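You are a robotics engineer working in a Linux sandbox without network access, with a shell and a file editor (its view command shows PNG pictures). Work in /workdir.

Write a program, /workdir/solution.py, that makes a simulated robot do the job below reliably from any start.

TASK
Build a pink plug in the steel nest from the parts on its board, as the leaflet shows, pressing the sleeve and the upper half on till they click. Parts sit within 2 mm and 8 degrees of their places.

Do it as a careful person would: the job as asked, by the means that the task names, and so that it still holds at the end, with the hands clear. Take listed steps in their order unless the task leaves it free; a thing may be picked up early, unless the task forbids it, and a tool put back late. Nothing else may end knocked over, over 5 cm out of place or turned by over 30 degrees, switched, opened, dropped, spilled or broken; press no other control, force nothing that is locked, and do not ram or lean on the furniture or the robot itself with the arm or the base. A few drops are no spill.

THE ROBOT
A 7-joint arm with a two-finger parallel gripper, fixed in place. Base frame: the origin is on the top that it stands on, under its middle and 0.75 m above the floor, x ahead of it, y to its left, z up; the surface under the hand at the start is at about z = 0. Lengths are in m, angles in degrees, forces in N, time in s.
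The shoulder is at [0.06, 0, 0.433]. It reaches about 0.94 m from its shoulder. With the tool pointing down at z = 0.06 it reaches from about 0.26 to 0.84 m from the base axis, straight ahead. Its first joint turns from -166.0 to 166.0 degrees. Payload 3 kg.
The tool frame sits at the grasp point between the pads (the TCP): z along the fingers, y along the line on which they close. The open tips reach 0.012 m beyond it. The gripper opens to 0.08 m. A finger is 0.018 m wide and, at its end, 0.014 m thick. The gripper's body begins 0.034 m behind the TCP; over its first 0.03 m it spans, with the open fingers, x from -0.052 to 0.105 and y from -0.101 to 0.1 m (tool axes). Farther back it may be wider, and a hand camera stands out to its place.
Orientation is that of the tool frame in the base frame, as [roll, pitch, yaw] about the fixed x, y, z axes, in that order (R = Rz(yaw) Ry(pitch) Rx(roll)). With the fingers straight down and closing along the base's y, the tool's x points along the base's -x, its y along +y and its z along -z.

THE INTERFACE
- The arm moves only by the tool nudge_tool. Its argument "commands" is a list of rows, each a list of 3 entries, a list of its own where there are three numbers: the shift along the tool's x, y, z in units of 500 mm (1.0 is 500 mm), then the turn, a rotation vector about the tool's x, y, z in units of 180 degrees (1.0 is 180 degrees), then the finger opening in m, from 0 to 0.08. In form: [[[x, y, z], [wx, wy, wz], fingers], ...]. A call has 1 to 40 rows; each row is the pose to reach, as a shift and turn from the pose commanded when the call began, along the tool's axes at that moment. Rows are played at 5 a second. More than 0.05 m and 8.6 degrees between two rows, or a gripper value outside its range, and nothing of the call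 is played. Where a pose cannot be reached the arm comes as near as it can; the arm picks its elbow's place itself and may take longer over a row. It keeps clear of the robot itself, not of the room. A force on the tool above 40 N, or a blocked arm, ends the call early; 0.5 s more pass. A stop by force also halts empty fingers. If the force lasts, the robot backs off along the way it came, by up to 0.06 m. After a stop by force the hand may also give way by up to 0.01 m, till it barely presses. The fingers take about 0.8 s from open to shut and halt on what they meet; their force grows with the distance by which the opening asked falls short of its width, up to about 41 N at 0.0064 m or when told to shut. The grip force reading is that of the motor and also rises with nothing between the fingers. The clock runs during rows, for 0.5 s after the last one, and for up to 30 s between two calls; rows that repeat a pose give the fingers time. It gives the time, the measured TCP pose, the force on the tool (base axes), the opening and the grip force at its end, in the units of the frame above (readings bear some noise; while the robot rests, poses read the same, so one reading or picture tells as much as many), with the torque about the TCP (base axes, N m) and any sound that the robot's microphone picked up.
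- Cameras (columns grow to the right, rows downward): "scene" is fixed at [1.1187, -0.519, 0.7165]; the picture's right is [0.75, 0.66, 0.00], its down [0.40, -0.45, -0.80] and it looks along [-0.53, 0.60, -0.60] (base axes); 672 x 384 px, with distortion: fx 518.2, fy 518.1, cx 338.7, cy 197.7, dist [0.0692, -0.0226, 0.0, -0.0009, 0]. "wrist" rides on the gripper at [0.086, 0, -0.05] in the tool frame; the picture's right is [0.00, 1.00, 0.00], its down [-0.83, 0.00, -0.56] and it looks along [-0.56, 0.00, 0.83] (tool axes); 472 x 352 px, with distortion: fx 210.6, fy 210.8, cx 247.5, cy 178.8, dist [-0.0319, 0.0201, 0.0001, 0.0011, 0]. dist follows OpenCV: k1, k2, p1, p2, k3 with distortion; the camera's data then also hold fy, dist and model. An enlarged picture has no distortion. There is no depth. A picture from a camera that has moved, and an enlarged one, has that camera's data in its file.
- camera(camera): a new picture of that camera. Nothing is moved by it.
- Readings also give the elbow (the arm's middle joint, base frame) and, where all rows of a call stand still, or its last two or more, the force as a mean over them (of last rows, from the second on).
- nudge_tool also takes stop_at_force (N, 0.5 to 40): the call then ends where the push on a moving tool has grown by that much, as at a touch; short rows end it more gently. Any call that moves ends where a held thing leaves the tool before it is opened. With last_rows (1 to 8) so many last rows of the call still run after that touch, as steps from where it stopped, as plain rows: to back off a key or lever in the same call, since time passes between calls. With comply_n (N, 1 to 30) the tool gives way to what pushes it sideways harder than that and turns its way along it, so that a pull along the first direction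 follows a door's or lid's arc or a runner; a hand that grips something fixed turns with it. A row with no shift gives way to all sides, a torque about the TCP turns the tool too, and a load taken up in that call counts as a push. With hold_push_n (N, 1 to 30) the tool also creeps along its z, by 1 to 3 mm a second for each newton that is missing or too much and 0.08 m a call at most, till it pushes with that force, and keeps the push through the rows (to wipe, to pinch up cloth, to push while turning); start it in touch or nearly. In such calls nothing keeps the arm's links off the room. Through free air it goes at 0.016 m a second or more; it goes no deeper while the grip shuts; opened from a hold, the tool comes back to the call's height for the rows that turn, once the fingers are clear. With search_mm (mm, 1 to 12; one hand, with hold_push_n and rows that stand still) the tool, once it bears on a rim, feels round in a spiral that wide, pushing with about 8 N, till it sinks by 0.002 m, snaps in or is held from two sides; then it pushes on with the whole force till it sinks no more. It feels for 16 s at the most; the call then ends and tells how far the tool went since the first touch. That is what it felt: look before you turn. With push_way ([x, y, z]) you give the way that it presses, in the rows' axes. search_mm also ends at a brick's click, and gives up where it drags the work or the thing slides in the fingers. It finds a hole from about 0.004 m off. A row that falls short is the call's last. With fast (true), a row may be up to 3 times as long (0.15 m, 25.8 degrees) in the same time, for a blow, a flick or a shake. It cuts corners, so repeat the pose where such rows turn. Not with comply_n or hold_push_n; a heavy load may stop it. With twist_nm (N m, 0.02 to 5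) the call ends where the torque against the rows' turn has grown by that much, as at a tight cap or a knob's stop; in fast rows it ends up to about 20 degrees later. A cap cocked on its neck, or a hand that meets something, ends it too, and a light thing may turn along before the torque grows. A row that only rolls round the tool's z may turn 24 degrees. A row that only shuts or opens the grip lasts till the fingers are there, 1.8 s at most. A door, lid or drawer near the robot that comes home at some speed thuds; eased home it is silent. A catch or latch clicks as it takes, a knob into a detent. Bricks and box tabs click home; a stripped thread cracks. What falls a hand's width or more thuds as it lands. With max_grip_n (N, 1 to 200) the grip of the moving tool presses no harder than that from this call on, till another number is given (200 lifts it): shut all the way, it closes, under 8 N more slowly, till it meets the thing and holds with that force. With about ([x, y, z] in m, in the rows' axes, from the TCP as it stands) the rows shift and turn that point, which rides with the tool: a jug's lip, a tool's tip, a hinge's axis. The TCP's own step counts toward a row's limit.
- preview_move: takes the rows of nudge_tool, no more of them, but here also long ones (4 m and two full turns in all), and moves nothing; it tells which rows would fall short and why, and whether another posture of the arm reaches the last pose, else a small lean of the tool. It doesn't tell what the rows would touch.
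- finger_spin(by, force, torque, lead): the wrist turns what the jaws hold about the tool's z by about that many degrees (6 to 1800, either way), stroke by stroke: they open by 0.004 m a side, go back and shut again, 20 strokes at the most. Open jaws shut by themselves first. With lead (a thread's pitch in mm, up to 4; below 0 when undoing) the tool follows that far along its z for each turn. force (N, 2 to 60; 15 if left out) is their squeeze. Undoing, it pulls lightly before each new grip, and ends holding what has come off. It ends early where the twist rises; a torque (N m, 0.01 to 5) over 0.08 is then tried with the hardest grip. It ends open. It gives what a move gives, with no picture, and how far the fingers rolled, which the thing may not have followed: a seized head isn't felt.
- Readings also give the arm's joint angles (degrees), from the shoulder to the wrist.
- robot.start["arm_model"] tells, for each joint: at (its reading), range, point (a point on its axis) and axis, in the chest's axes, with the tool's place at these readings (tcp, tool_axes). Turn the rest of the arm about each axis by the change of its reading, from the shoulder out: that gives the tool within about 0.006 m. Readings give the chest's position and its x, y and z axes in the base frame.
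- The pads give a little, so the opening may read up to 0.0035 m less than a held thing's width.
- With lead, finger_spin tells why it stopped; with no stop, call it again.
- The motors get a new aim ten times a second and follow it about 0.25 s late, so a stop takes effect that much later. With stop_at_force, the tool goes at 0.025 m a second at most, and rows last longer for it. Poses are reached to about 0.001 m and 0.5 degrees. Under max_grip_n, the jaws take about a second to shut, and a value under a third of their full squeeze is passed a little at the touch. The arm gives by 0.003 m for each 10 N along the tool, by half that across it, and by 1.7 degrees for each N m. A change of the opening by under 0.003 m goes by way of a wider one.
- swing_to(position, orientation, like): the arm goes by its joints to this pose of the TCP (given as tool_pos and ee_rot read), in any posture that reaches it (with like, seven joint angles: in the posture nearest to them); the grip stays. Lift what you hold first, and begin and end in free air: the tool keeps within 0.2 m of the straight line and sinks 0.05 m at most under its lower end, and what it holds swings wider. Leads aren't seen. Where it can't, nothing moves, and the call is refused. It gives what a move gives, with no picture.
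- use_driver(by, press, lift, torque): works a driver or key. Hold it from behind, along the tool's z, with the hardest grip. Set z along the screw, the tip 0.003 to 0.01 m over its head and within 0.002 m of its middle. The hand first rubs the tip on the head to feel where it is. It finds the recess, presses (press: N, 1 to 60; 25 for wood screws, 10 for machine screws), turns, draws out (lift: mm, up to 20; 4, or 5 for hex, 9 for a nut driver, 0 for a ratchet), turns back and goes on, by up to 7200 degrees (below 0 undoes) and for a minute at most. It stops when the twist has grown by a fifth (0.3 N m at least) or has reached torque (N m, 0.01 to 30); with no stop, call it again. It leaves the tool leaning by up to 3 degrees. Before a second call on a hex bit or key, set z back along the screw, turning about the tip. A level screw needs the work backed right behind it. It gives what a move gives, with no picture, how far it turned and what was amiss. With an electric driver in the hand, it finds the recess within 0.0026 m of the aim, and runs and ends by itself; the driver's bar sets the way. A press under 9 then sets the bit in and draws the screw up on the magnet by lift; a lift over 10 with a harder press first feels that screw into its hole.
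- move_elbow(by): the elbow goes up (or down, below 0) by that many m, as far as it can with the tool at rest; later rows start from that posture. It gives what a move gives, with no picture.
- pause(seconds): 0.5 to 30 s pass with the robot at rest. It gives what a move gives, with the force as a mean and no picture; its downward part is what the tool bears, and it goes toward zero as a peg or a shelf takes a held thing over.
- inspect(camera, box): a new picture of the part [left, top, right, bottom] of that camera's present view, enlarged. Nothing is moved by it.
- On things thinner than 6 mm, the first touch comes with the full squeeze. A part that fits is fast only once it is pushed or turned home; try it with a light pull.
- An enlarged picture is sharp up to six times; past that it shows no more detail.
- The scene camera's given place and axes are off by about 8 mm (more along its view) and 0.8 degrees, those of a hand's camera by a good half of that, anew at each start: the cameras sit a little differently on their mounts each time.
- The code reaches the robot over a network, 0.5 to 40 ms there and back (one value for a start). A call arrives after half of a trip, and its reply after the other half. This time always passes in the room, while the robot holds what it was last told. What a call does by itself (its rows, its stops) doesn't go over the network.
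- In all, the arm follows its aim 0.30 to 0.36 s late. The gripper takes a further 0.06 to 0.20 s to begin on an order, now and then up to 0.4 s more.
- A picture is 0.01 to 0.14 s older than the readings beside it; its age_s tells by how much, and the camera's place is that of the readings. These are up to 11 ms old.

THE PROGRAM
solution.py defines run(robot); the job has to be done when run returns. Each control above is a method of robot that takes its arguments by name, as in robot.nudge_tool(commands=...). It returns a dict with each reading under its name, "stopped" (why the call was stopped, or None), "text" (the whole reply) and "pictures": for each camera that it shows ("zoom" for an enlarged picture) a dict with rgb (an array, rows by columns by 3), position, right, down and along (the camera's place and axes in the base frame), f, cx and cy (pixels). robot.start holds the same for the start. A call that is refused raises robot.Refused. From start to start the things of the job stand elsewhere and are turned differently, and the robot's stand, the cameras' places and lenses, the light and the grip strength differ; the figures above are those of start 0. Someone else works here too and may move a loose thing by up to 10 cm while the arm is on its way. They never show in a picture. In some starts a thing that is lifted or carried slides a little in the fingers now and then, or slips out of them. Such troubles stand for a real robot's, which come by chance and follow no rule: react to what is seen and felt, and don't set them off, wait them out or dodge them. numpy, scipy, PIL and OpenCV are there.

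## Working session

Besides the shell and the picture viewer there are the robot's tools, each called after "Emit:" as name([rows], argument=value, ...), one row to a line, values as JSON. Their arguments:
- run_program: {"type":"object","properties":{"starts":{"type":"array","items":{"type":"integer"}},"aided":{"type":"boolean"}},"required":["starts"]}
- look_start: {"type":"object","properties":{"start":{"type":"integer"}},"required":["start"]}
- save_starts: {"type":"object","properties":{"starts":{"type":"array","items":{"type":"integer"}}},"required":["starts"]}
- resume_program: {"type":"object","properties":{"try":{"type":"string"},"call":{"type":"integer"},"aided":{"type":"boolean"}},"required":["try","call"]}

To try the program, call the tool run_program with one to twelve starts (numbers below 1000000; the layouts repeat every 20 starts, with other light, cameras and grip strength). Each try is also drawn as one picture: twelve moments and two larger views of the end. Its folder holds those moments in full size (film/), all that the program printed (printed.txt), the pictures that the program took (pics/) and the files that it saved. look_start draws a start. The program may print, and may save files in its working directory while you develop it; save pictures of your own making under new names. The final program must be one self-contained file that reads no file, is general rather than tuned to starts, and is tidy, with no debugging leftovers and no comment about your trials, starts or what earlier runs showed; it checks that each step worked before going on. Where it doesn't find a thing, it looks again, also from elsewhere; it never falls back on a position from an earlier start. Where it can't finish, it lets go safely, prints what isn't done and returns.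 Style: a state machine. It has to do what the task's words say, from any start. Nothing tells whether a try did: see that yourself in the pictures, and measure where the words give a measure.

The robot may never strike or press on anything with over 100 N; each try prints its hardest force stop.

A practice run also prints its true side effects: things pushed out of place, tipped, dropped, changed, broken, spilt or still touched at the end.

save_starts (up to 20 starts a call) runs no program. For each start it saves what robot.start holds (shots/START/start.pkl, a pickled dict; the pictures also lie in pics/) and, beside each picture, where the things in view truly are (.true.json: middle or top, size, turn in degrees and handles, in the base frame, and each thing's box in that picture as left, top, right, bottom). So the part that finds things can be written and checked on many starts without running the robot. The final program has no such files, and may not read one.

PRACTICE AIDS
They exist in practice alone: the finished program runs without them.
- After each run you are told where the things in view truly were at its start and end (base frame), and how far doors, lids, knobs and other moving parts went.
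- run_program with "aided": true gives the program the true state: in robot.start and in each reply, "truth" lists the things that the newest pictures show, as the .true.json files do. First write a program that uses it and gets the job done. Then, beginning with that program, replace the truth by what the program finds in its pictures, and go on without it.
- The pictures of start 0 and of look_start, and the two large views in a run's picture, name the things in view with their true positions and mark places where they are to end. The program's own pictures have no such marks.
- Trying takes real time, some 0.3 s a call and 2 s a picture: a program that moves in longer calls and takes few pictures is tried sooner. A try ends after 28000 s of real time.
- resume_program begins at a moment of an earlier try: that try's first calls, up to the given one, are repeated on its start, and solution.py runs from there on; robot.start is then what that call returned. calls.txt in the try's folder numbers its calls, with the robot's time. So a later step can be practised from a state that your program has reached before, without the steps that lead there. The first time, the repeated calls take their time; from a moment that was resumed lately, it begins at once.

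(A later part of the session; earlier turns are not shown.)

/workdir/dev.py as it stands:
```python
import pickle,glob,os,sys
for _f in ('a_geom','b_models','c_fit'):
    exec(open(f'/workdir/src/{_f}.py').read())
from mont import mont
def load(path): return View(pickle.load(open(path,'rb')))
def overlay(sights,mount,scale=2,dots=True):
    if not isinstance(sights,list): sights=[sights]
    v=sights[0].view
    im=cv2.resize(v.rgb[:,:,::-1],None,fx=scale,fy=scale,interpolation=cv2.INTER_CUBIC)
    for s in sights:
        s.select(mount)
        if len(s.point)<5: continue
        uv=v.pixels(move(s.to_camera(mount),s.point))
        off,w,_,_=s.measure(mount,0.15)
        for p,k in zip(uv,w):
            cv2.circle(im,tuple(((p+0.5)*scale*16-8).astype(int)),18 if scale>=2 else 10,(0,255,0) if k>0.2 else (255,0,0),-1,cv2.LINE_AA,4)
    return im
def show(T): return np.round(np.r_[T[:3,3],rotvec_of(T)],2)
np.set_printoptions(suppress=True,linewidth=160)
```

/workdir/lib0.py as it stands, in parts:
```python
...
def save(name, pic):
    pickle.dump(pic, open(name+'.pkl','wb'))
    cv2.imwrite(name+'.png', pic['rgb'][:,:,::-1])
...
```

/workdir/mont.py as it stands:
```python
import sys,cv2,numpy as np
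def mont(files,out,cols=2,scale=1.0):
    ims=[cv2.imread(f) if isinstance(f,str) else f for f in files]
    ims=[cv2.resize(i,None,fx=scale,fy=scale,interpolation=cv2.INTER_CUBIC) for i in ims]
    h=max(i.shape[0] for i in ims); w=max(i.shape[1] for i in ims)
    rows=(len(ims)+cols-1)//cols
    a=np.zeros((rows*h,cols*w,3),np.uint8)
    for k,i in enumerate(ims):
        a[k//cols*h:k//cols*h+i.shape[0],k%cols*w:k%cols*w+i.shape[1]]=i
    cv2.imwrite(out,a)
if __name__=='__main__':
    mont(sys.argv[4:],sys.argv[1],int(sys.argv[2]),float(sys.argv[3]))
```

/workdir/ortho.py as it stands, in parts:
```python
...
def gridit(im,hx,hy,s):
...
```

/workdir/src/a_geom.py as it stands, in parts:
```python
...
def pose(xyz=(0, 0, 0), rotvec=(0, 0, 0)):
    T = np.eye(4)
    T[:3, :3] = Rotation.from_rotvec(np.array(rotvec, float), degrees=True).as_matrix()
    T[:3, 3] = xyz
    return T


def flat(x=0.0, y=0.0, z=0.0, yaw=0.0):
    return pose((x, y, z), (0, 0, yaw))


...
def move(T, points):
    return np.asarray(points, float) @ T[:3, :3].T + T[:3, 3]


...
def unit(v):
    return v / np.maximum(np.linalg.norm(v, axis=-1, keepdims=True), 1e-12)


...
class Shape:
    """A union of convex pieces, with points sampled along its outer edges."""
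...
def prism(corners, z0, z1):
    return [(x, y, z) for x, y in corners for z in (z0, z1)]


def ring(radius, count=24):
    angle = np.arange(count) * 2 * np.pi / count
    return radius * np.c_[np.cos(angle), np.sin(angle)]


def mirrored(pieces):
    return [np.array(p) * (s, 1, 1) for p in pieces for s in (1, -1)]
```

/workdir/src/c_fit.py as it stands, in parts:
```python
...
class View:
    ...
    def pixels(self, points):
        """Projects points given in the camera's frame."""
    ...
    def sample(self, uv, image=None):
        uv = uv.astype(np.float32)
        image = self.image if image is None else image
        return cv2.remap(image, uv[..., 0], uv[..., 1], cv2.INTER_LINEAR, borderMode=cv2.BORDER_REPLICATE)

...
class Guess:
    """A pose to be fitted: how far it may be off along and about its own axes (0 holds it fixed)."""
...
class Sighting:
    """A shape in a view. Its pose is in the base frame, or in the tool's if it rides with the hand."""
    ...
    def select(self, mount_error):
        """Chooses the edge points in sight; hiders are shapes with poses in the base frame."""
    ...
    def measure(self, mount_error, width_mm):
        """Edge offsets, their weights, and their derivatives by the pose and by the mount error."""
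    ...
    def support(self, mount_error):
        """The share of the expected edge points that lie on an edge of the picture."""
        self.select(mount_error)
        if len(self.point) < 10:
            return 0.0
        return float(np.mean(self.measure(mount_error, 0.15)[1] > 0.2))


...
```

View /workdir/v.png

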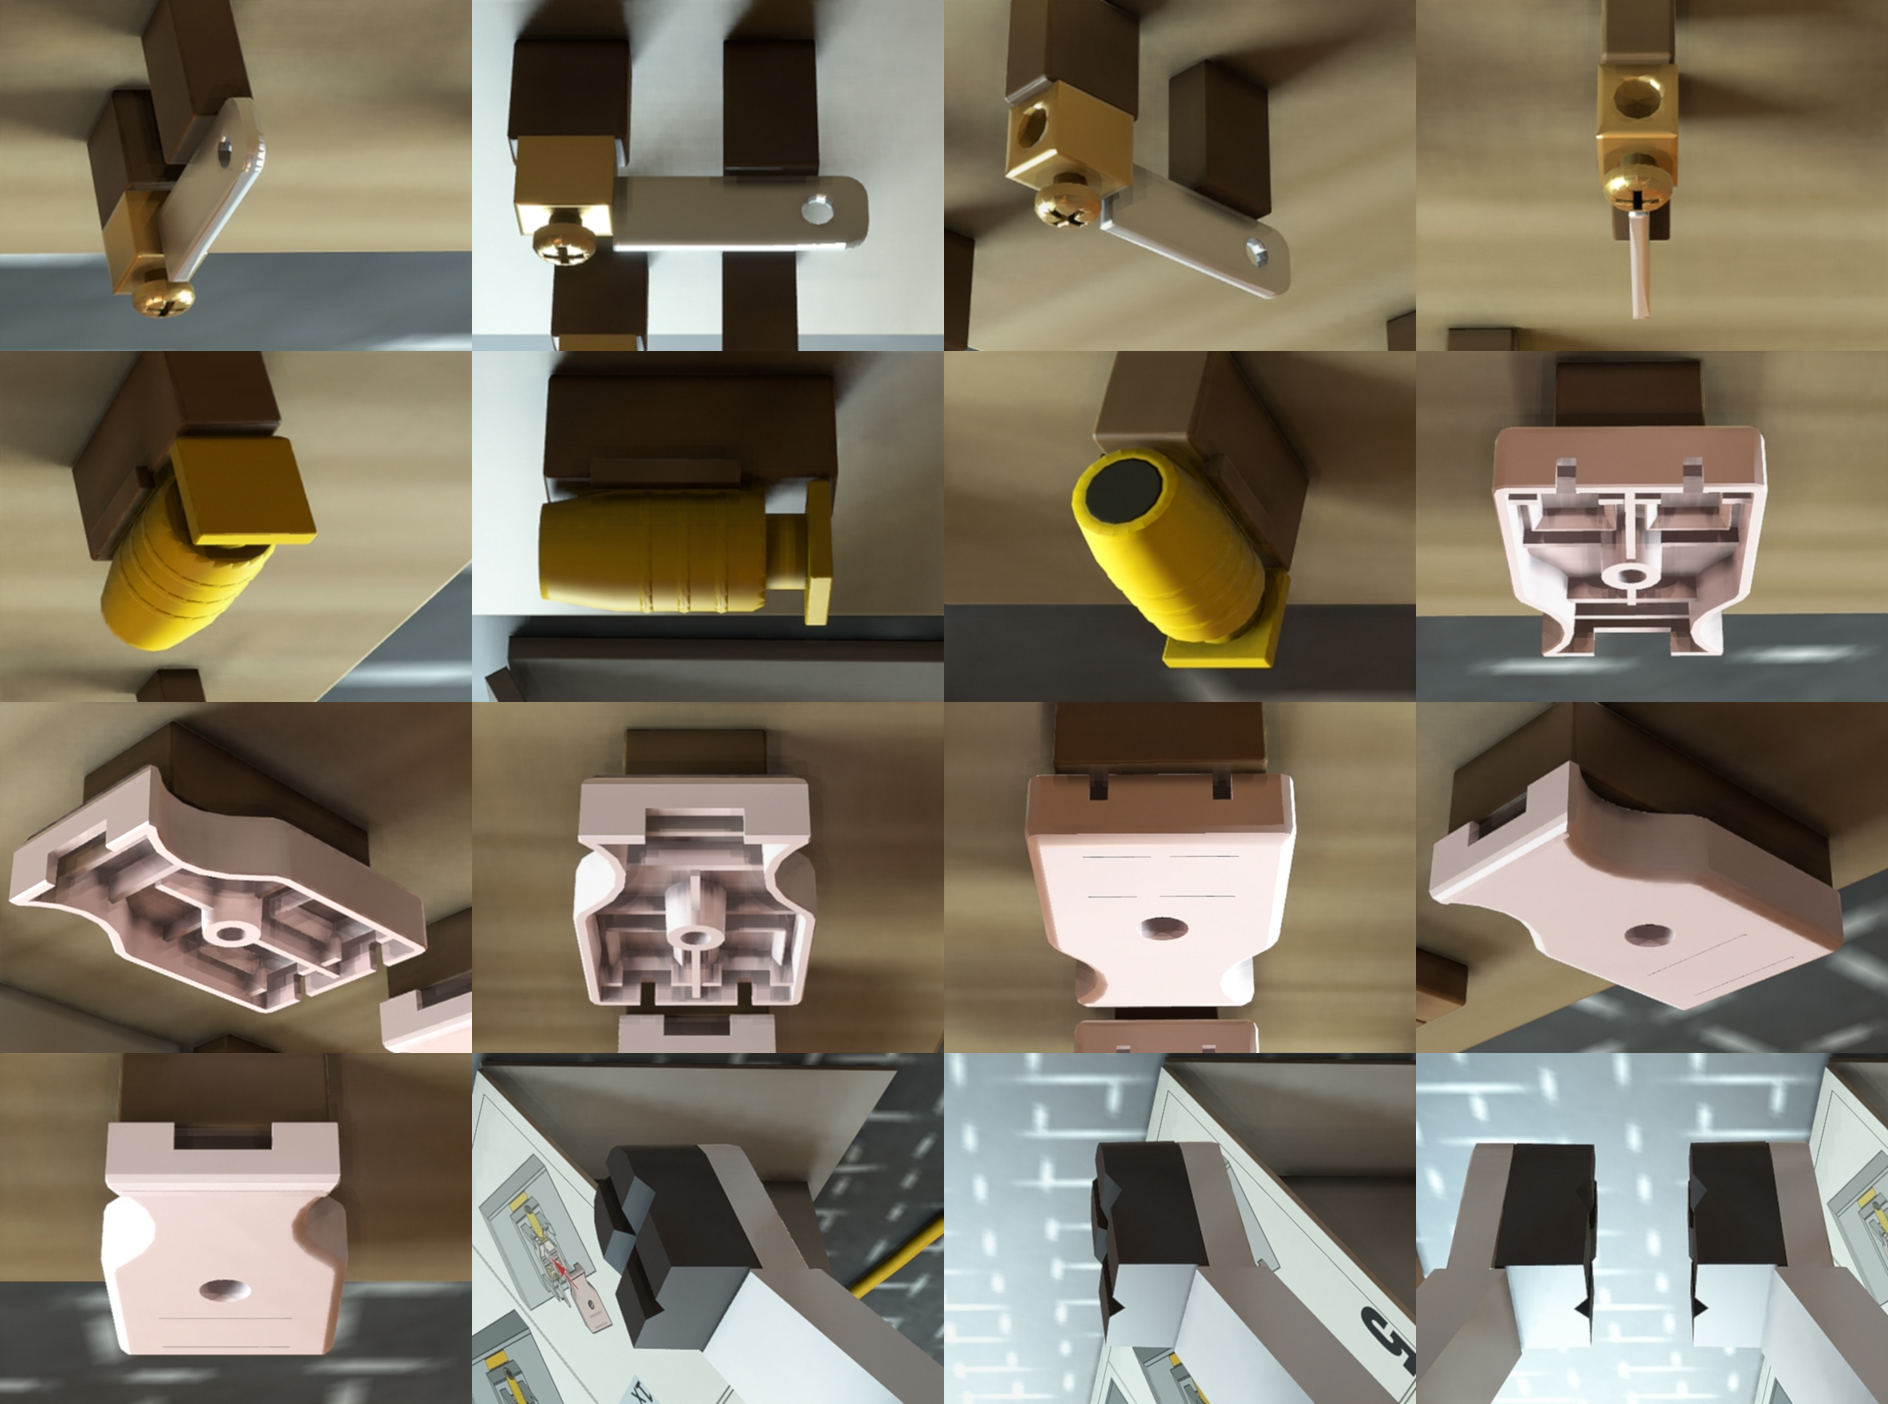

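View /workdir/v2.png

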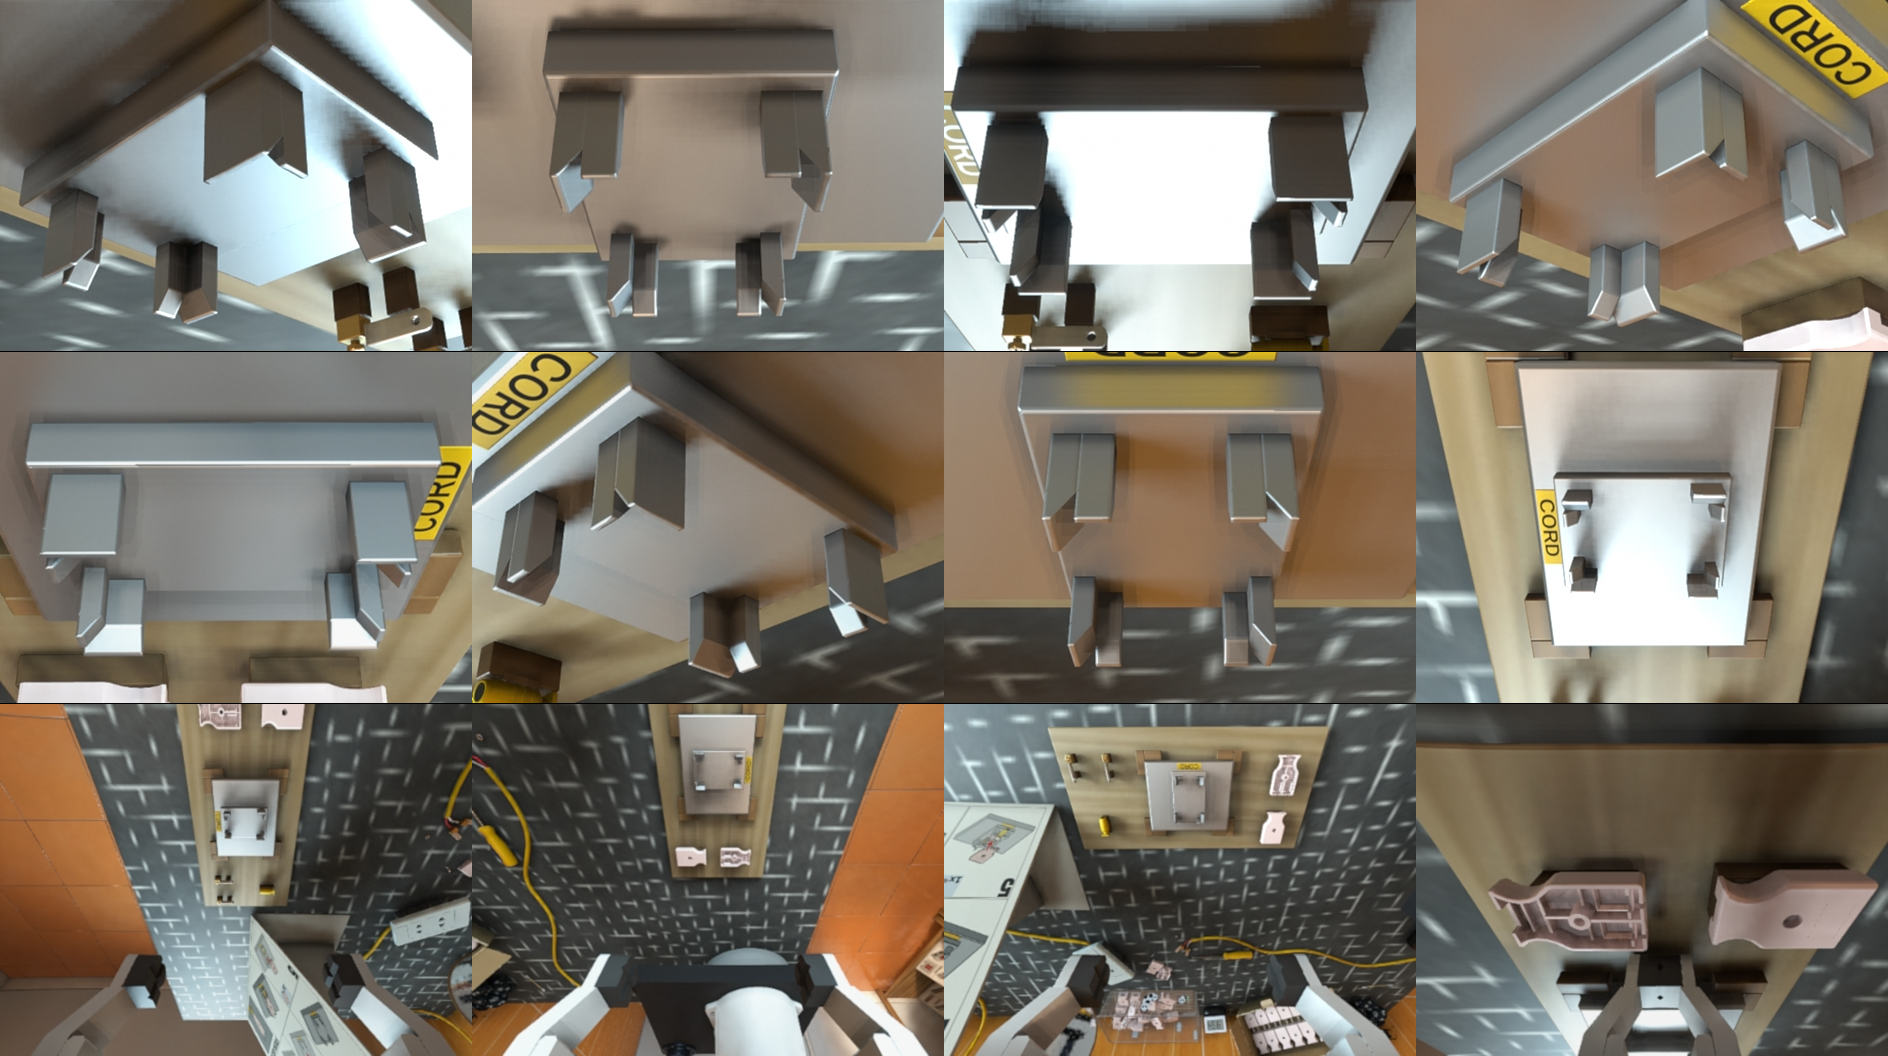

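```bash
cd /workdir; cat > shapefit.py <<'EOF'
from dev import *
def bary(shape,pts,dirs):
    C=shape.corners
    v=C[None]-pts[:,None]; t=np.einsum('ijk,ik->ij',v,dirs)
    off=np.linalg.norm(v-t[...,None]*dirs[:,None],axis=2)
    tp=np.where((off<1e-4)&(t>0),t,1e9); tn=np.where((off<1e-4)&(t<=0),-t,1e9)
    ia=tn.argmin(1); ib=tp.argmin(1); r=np.arange(len(pts))
    return ia,ib,tn[r,ia]/(tn[r,ia]+tp[r,ib])
def shapefit(groups,mount,widths,rounds=3,sig=0.7,spacing=0.5,fixed=()):
    """groups: list of (builder, params dict, sightings)"""
    S=[s for g in groups for s in g[2]]
    guesses=[mount]+list({id(s.guess):s.guess for s in S}.values())
    slot={id(g):6*i for i,g in enumerate(guesses)}
    n0=6*len(guesses)
    for width in widths:
      for _ in range(rounds):
        slack=np.concatenate([g.slack for g in guesses]+[[0 if k in fixed else sig for k in g[1]] for g in groups]); free=slack>0
        H=np.zeros((len(slack),)*2); b=np.zeros(len(slack)); o=n0; res=[]
        for build,P,sights in groups:
            sh=Shape(build(**P),spacing); keys=list(P)
            dC=np.array([(np.vstack([np.array(p,float) for p in build(**{**P,k:P[k]+1e-3})])-sh.corners)/1e-3 for k in keys])
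            for s in sights:
                s.shape=sh; s.select(mount.T)
                if len(s.point)<5: continue
                off,w,jp,jm=s.measure(mount.T,width)
                ia,ib,t=bary(sh,s.point,s.along)
                dp=dC[:,ia]*(1-t)[None,:,None]+dC[:,ib]*t[None,:,None]
                js=np.einsum('kij,ij->ik',dp,jp[:,:3])
                J=np.c_[jm,jp,js]; col=np.r_[0:6,slot[id(s.guess)]+np.arange(6),o+np.arange(len(keys))]
                w=w*0.1*min(1,0.3/width)**2
                H[np.ix_(col,col)]+=J.T@(J*w[:,None]); b[col]+=J.T@(w*off)
            o+=len(keys)
        step=np.zeros(len(slack)); step[free]=np.linalg.solve(H[np.ix_(free,free)]+np.diag(1/slack[free]**2),b[free])
        for g,d in zip(guesses,step[:n0].reshape(-1,6)): g.T=g.T@pose(d[:3],d[3:])
        o=n0
        for build,P,sights in groups:
            for k in P: P[k]=float(P[k]+step[o]); o+=1
    for build,P,sights in groups:
        sh=Shape(build(**P),spacing)
        for s in sights: s.shape=sh
def pp(P): print({k:round(v,2) for k,v in P.items()})
def views(pat): 
    fs=sorted(glob.glob('runs/003_start0/'+pat+'.pkl')+glob.glob('runs/004_start0/'+pat+'.pkl')); V=[load(f) for f in fs]
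    for v,f in zip(V,fs): v.name=os.path.basename(f)[:-4]
    return V
def plan(v,M,T,hx,hy,s=20):
    from ortho import gridit
    xs=(np.arange(2*hx*s)+0.5)/s-hx; ys=hy-(np.arange(2*hy*s)+0.5)/s
    X,Y=np.meshgrid(xs,ys); P=np.stack([X,Y,0*X],-1)
    return gridit(v.sample(v.pixels(move(inv(v.given@M)@T,P)),np.ascontiguousarray(v.rgb[:,:,::-1])),hx,hy,s)
EOF
cat > pm.py <<'EOF'
from shapefit import *
def inset(pts,d):
    pts=np.array(pts,float); ext=np.vstack([pts[0]*(-1,1),pts,pts[-1]*(-1,1)])
    e=unit(np.diff(ext,axis=0)); n=e[:,::-1]*(1,-1)
    return pts+d*(n[:-1]+n[1:])/(1+np.sum(n[:-1]*n[1:],1,keepdims=True))
HP=dict(L=21.25,W=13.8,x0=12.3,x1=13.4,y1=20.8,y2=19.8,y3=-3.4,x4=13.35,y4=-5.0,x5=10.4,y5=-8.4,x6=9.0,y6=-11.2,x7=8.65,y7=-14.2,x8=9.1,y8=-17.0,x9=10.0,y9=-18.7,x10=11.6,y10=-20.4,
  t=1.2,H=7.6,c=1.1,cz=1.1,sx=6.35,sw=0.95,sd=3.2,nw=5.05,nd=3.3,br=3.4,by=1.5,bh=7.6,hr=1.7,cb=2.8)
def half(L,W,x0,x1,y1,y2,y3,x4,y4,x5,y5,x6,y6,x7,y7,x8,y8,x9,y9,x10,y10,t,H,c,cz,sx,sw,sd,nw,nd,br,by,bh,hr,cb):
    O=np.array([(x0,L),(x1,y1),(W,y2),(W,y3),(x4,y4),(x5,y5),(x6,y6),(x7,y7),(x8,y8),(x9,y9),(x10,y10),(x10,-L)])
    def ins(d):
        I=inset(O,d); I[-2]=O[-2]-(d*1.3,-0.0); I[-1]=(I[-2,0],-L+d); I[-2,1]=max(I[-2,1],-L+d+0.01); return I
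    I=ins(t); B=ins(c)
    side=[prism([O[i],O[i+1],I[i],I[i+1]],cz,H) for i in range(len(O)-1)]
    side+=[prism([(sx+sw,L),(sx+sw,L-t),O[0],I[0]],cz,H), prism([(nw,-L),(nw,-L+t),O[-1],I[-1]],cz,H)]
    floor=[[(s*x,y,z) for Q,z in ((O,cz),(B,0)) for x,y in Q[i:i+2] for s in (1,-1)] for i in range(len(O)-1)]
    mid=[box(-sx+sw,sx-sw,L-t,L,cz,H),prism(ring(br)+(0,by),cz,bh),box(-8,8,L-t,L,cz,H-sd),box(-6,6,-L,-L+t,cz,H-nd)]
    return mirrored(side)+floor+mid
EOF
cat > t2.py <<'EOF'
from pm import *
mount=Guess(np.load('m003.npy'),[5,5,5,1,1,1])
g=Guess(flat(344.5,44.2,19),[5,5,0,0,0,5]); gu=Guess(flat(344.5,109.2,26.6)@pose(rotvec=(0,180,0)),[5,5,5,0,0,5])
S=[Sighting(v,None,g) for v in views('low_*')]+[Sighting(v,None,gu) for v in views('up_*')]
shapefit([(half,HP,S)],mount,(0.6,),sig=0.01)
shapefit([(half,HP,S)],mount,(0.5,0.3,0.2,0.12),sig=0.2)
print(show(mount.T),show(g.T),show(gu.T),[round(s.support(mount.T),2) for s in S]); pp(HP)
np.save('m004.npy',mount.T); pickle.dump(HP,open('HP.pkl','wb'))
mont([overlay(s,mount.T) for s in [S[0],S[3],S[8],S[18]]],'v.png',2)
EOF
python3 t2.py
```

```text
[ 1.   -3.1  -2.69 -0.06  0.36  0.13] [344.49  44.06  19.     0.     0.     0.06] [344.53 109.07  26.95  -0.02 180.    -0.  ] [0.85, 0.65, 0.81, 0.68, 0.81, 0.45, 0.59, 0.81, 0.85, 0.95, 0.82, 0.66, 0.59, 0.79, 0.67, 0.66, 0.9, 0.8, 0.71, 0.8]
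{'L': 21.34, 'W': 13.64, 'x0': 12.45, 'x1': 13.32, 'y1': 21.0, 'y2': 20.8, 'y3': -3.39, 'x4': 13.69, 'y4': -3.95, 'x5': 9.82, 'y5': -8.81, 'x6': 9.04, 'y6': -10.38, 'x7': 8.39, 'y7': -14.06, 'x8': 9.28, 'y8': -17.27, 'x9': 10.38, 'y9': -18.98, 'x10': 11.61, 'y10': -20.23, 't': 1.22, 'H': 7.9, 'c': 1.2, 'cz': 0.8, 'sx': 6.31, 'sw': 0.94, 'sd': 3.2, 'nw': 4.92, 'nd': 3.36, 'br': 3.44, 'by': 1.53, 'bh': 7.88, 'hr': 1.7, 'cb': 2.8}
```

View /workdir/v.png

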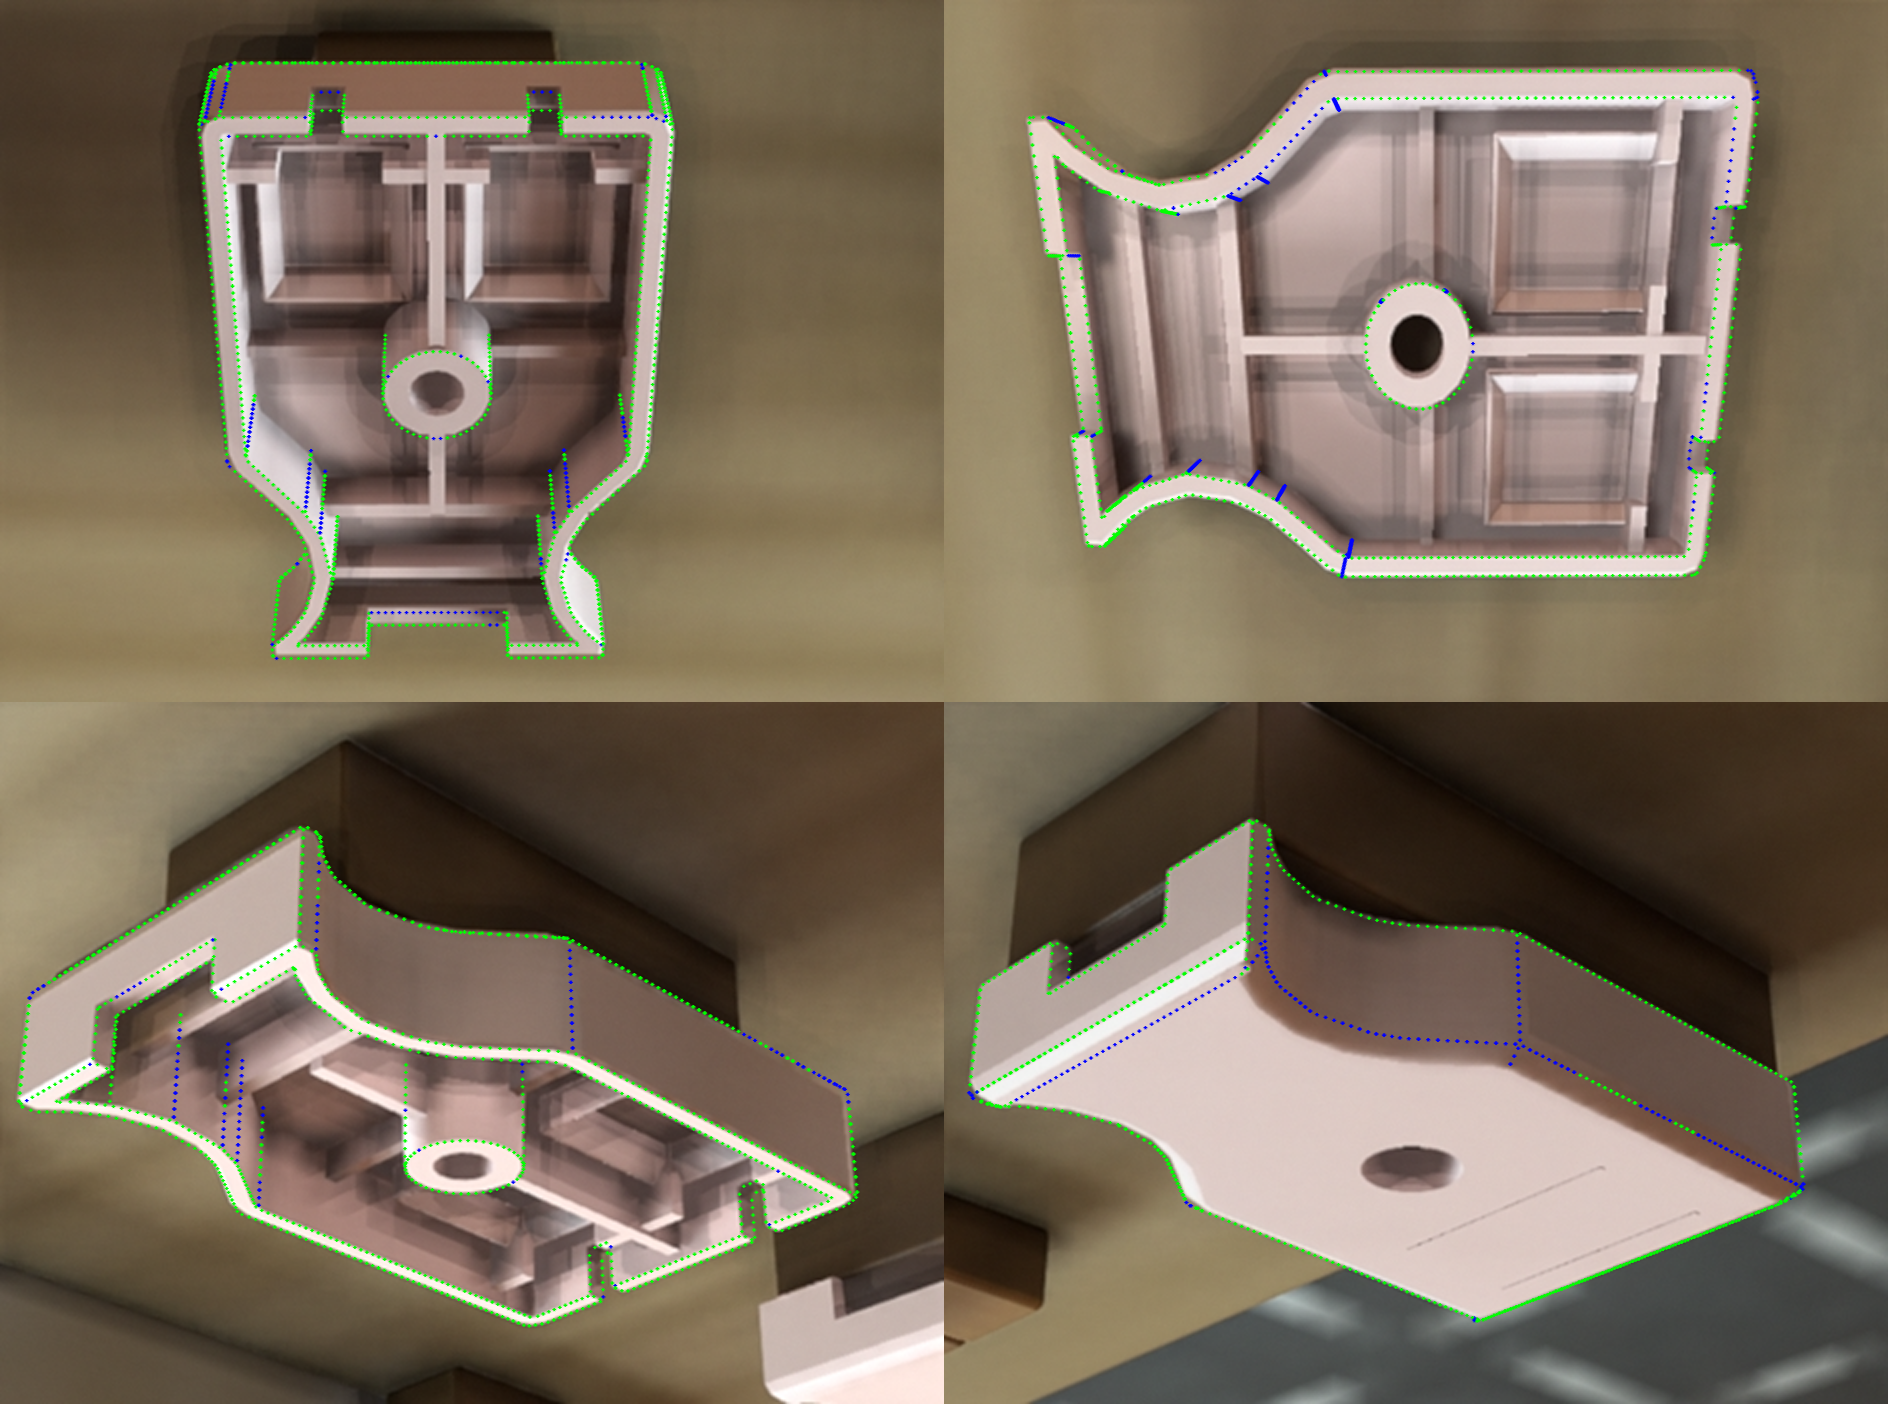

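```bash
cd /workdir; cat > tri.py <<'EOF'
from pm import *
M=np.load('m004.npy')
V={v.name:v for v in views('*') if True}
def ray(n,u,v,hand=False):
    w=V[n]; C=(MOUNT if hand else w.given)@M
    return C[:3,3],unit(C[:3,:3]@np.r_[(np.array([u,v])-w.centre)/w.focal,1])
def tri(*obs,o=(459.5,70,0),hand=False):
    A=0;b=0
    for ob in obs:
        c,d=ray(*ob,hand); Q=np.eye(3)-np.outer(d,d); A=A+Q; b=b+Q@c
    return np.round(np.linalg.solve(A,b)-o,2)
def onplane(n,u,v,ax,val,o=(459.5,70,0),hand=False):
    c,d=ray(n,u,v,hand); c=c-o
    return np.round(c+d*(val-c[ax])/d[ax],2)
EOF
cat > t3.py <<'EOF'
from tri import *
print('ped top corner -x,-y',tri(('nest_45_tilt',634-472,386-351),('nest_0_tilt',951-944,110),('nest_90_tilt',1322-944,410-351)))
print('ped top corner -x,+y',tri(('nest_-45_tilt',269,46),('nest_0_tilt',1367-944,110),('nest_-90_tilt',544-472,76)))
print('label',tri(('nest_45_tilt',596-472,353-351),('nest_90_tilt',1277-944,361-351)))
print('post',tri(('nest_0_tilt',976-944,207),('nest_90_tilt',1299-944,520-351)))
N=flat(459.5,70)
mont([plan(V[n],M,N@flat(z=z),24,34,13) for n,z in (('nest_0_top',29),('nest_180_top',29),('nest_0_top',44.3))],'v.png',3)
P=flat(555.5,36)
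side=pose(rotvec=(0,0,90))@pose(rotvec=(90,0,0))
mont([plan(V['pin_0_tilt'],M,P@flat(-3,0,19)@side,18,14,25),plan(V['pin_0_tilt'],M,P@flat(-0.75,0,19)@side,18,14,25),plan(V['slv_0_tilt'],M,flat(574.5,105,24)@side,18,14,25),plan(V['slv_180_top'],M,flat(574.5,105,24,90),18,14,25)],'v2.png',2)
EOF
python3 t3.py
```

```text
ped top corner -x,-y [-19.66 -30.9   30.91]
ped top corner -x,+y [-19.5   28.17  31.01]
label [-14.16 -32.74  23.34]
post [-16.   -26.48  44.7 ]
```

View /workdir/v.png

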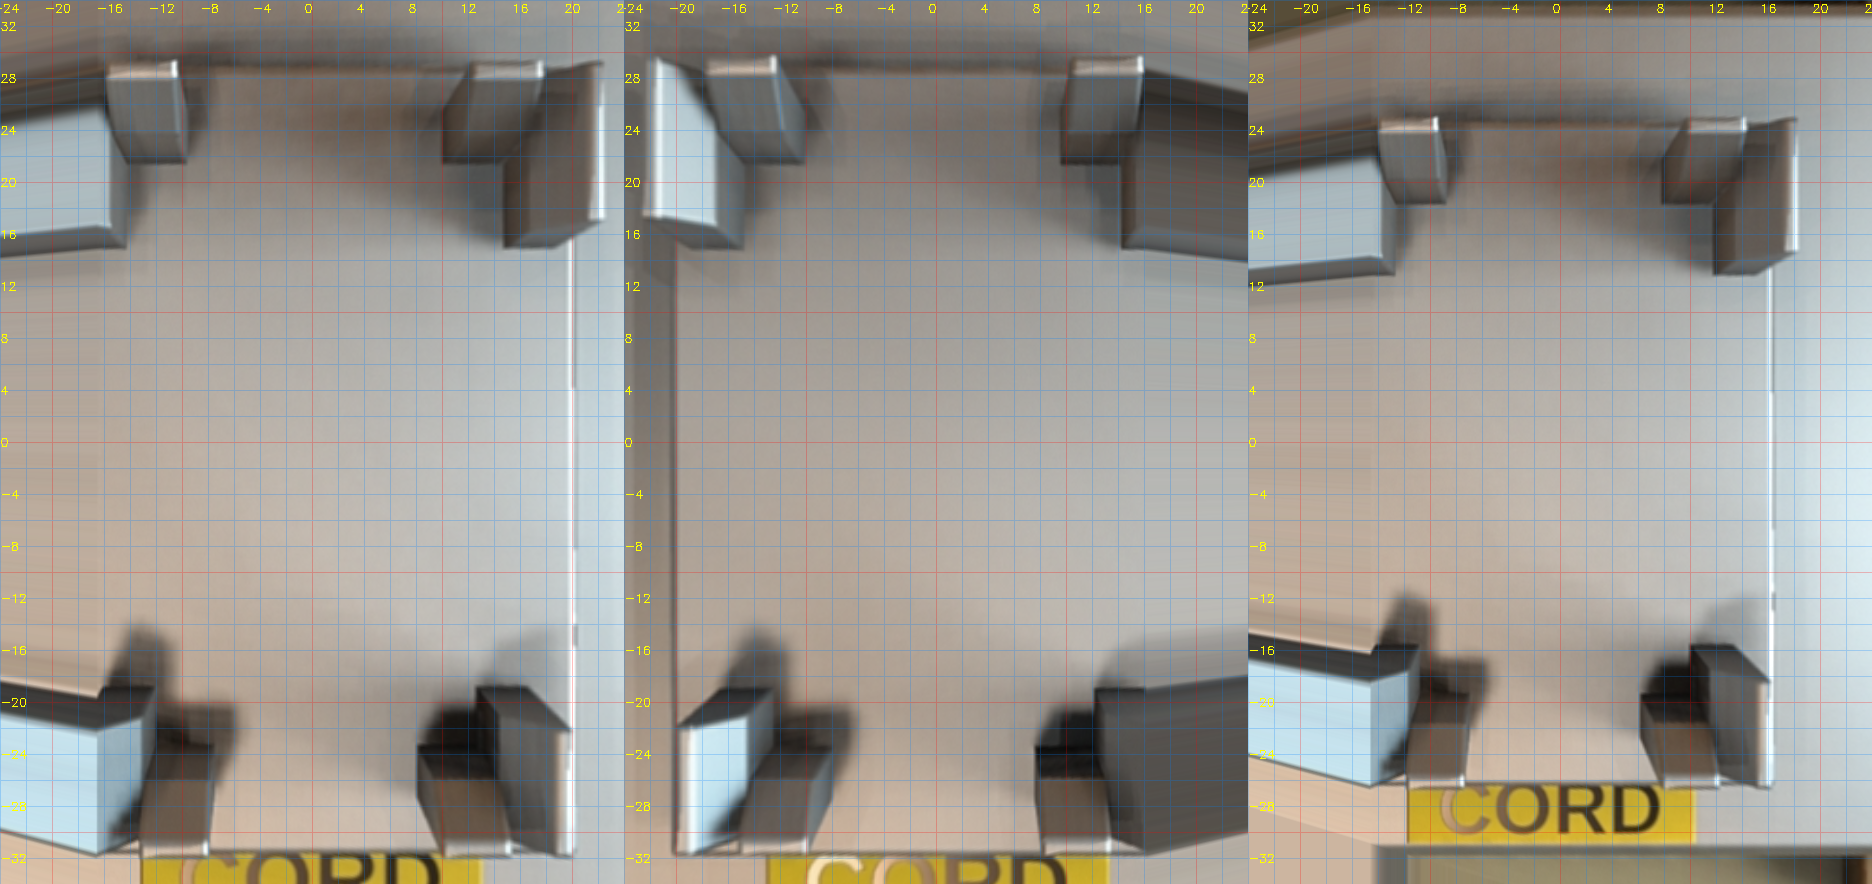

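View /workdir/v2.png

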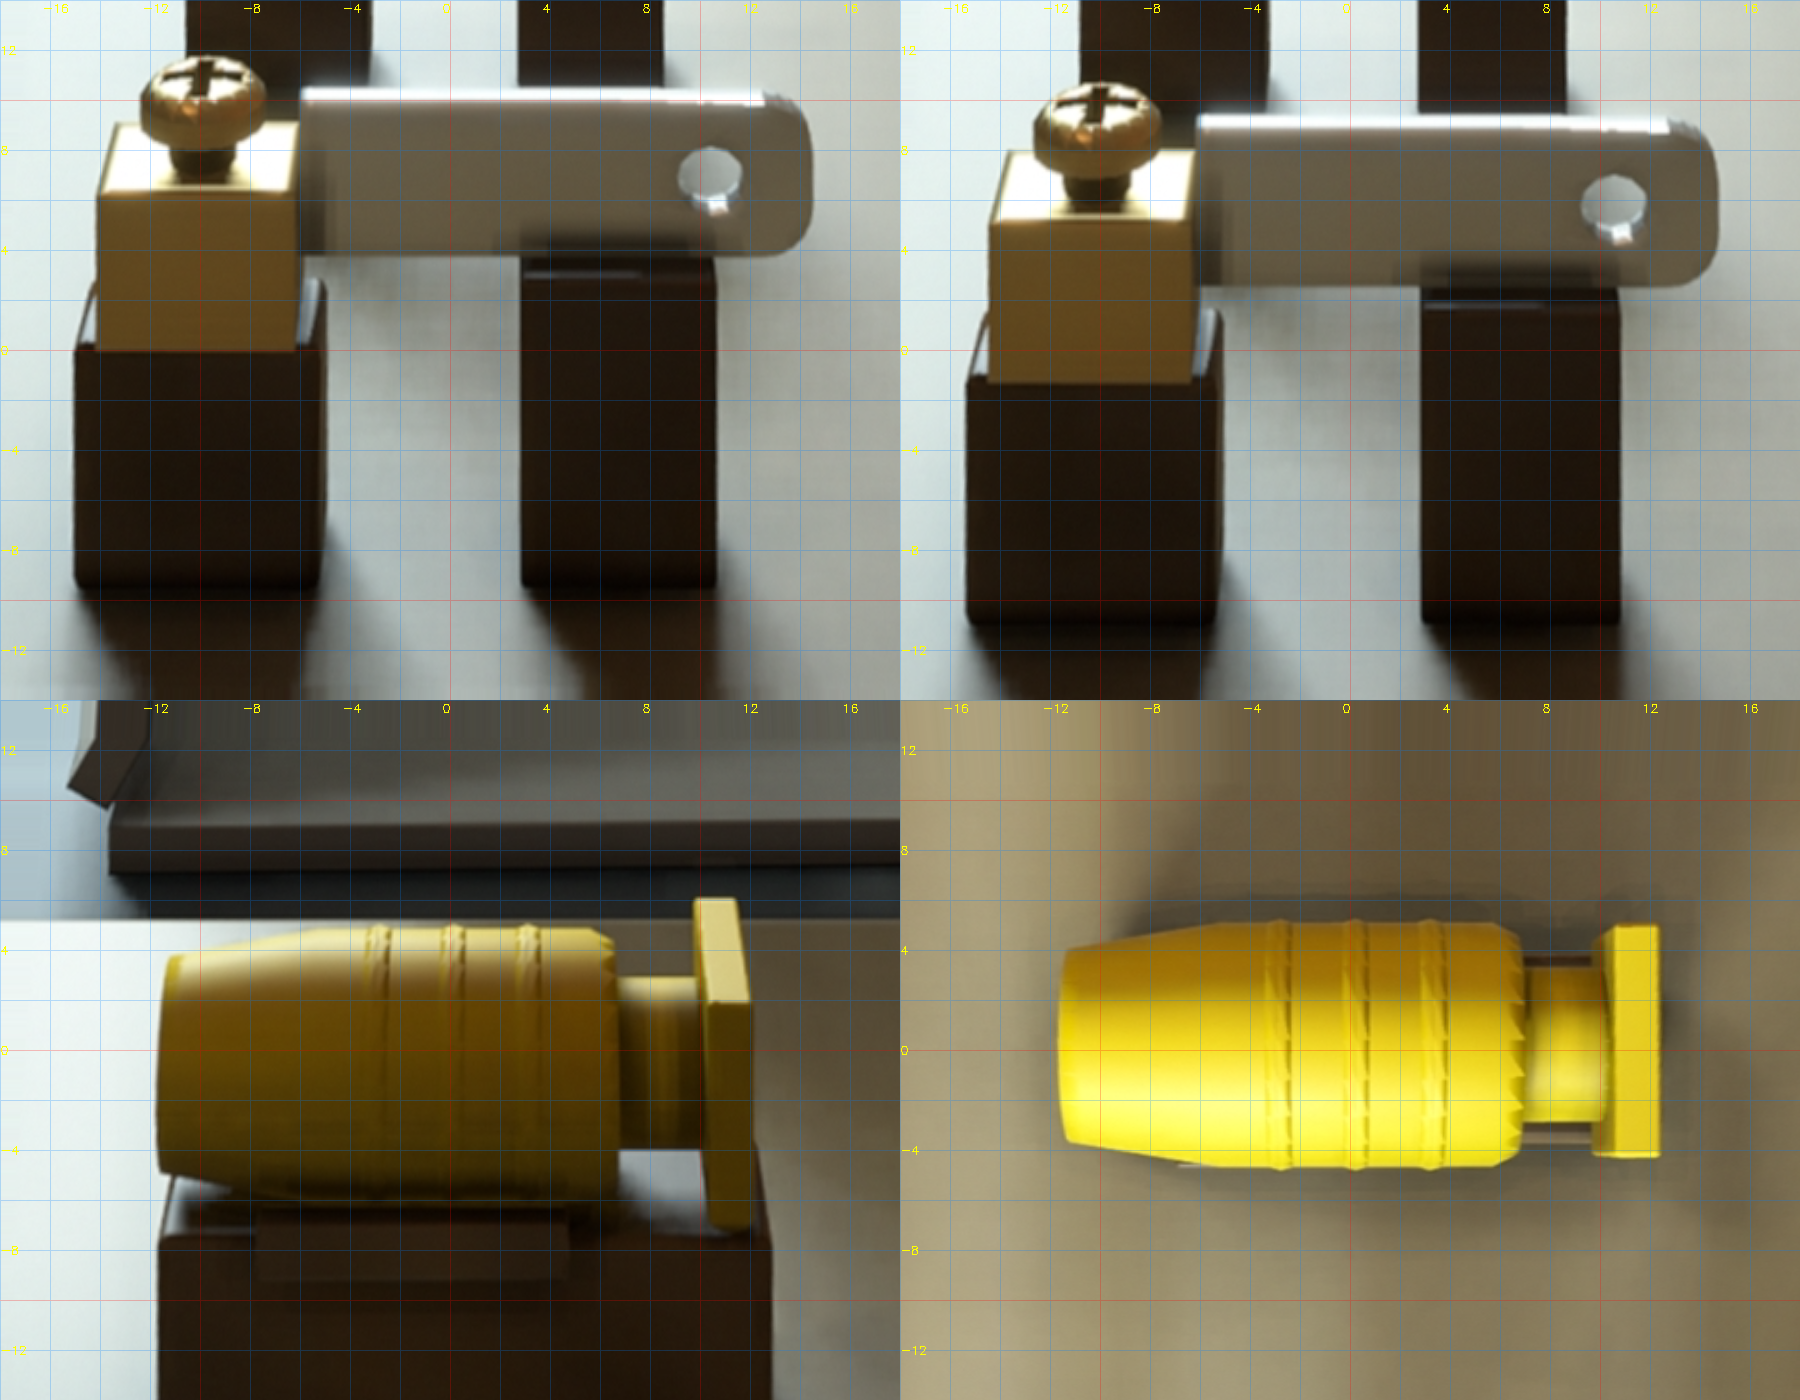

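```bash
cd /workdir; cat > t4.py <<'EOF'
from tri import *
def triF(*obs):
    A=0;b=0
    for n,u,v,g in obs:
        c,d=ray(n,u,v,True); c=c-(0,g/2,0); Q=np.eye(3)-np.outer(d,d); A=A+Q; b=b+Q@c
    return np.round(np.linalg.solve(A,b),2)
a=lambda u,v:('fin_80_1',u-472,v-1053,79.9); b=lambda u,v:('fin_30_1',u-944,v-1053,29.9); c=lambda u,v:('fin_12_1',u-1416,v-1053,11.8)
print('pad outer top near',triF(a(748,1267),b(1197,1265),c(1785,1265)))
print('white outer top near',triF(a(793,1270),b(1240,1268),c(1826,1268)))
print('pad inner top near',triF(a(652,1268),b(1113,1265),c(1700,1265)))
print('pad outer top far',triF(a(703,1350),b(1172,1347),c(1764,1348)))
print('pad inner top far',triF(a(634,1348),b(1109,1346),c(1697,1347)))
print('pad outer tip near',triF(a(697,1146),b(1181,1143),c(1774,1144)))
print('white outer tip near',triF(a(738,1147),b(1217,1143),c(1809,1145)))
print('pad inner tip near',triF(a(610,1147),b(1099,1143),c(1693,1145)))
print('groove top',triF(a(664,1309),b(1124,1307),c(1708,1308)))
print('groove near',triF(a(657,1192),b(1122,1190),c(1709,1190)))
mont([V[n].rgb[:,:,::-1] for n in ('fin_80_1','fin_50_-1','fin_12_1','fin_0_1')],'v.png',2,2)
EOF
python3 t4.py
```

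```text
pad outer top near [ 6.14  9.37 -3.75]
white outer top near [ 6.88 13.64 -4.52]
pad inner top near [ 2.62  0.57 -1.75]
pad outer top far [-9.16  8.24 -5.14]
pad inner top far [-10.16   0.65  -4.48]
pad outer tip near [ 5.76 10.55 12.09]
white outer tip near [ 7.57 14.45 10.62]
pad inner tip near [ 3.65  0.58 13.62]
groove top [-0.19  1.48 -5.  ]
groove near [8.52 1.75 3.79]
```

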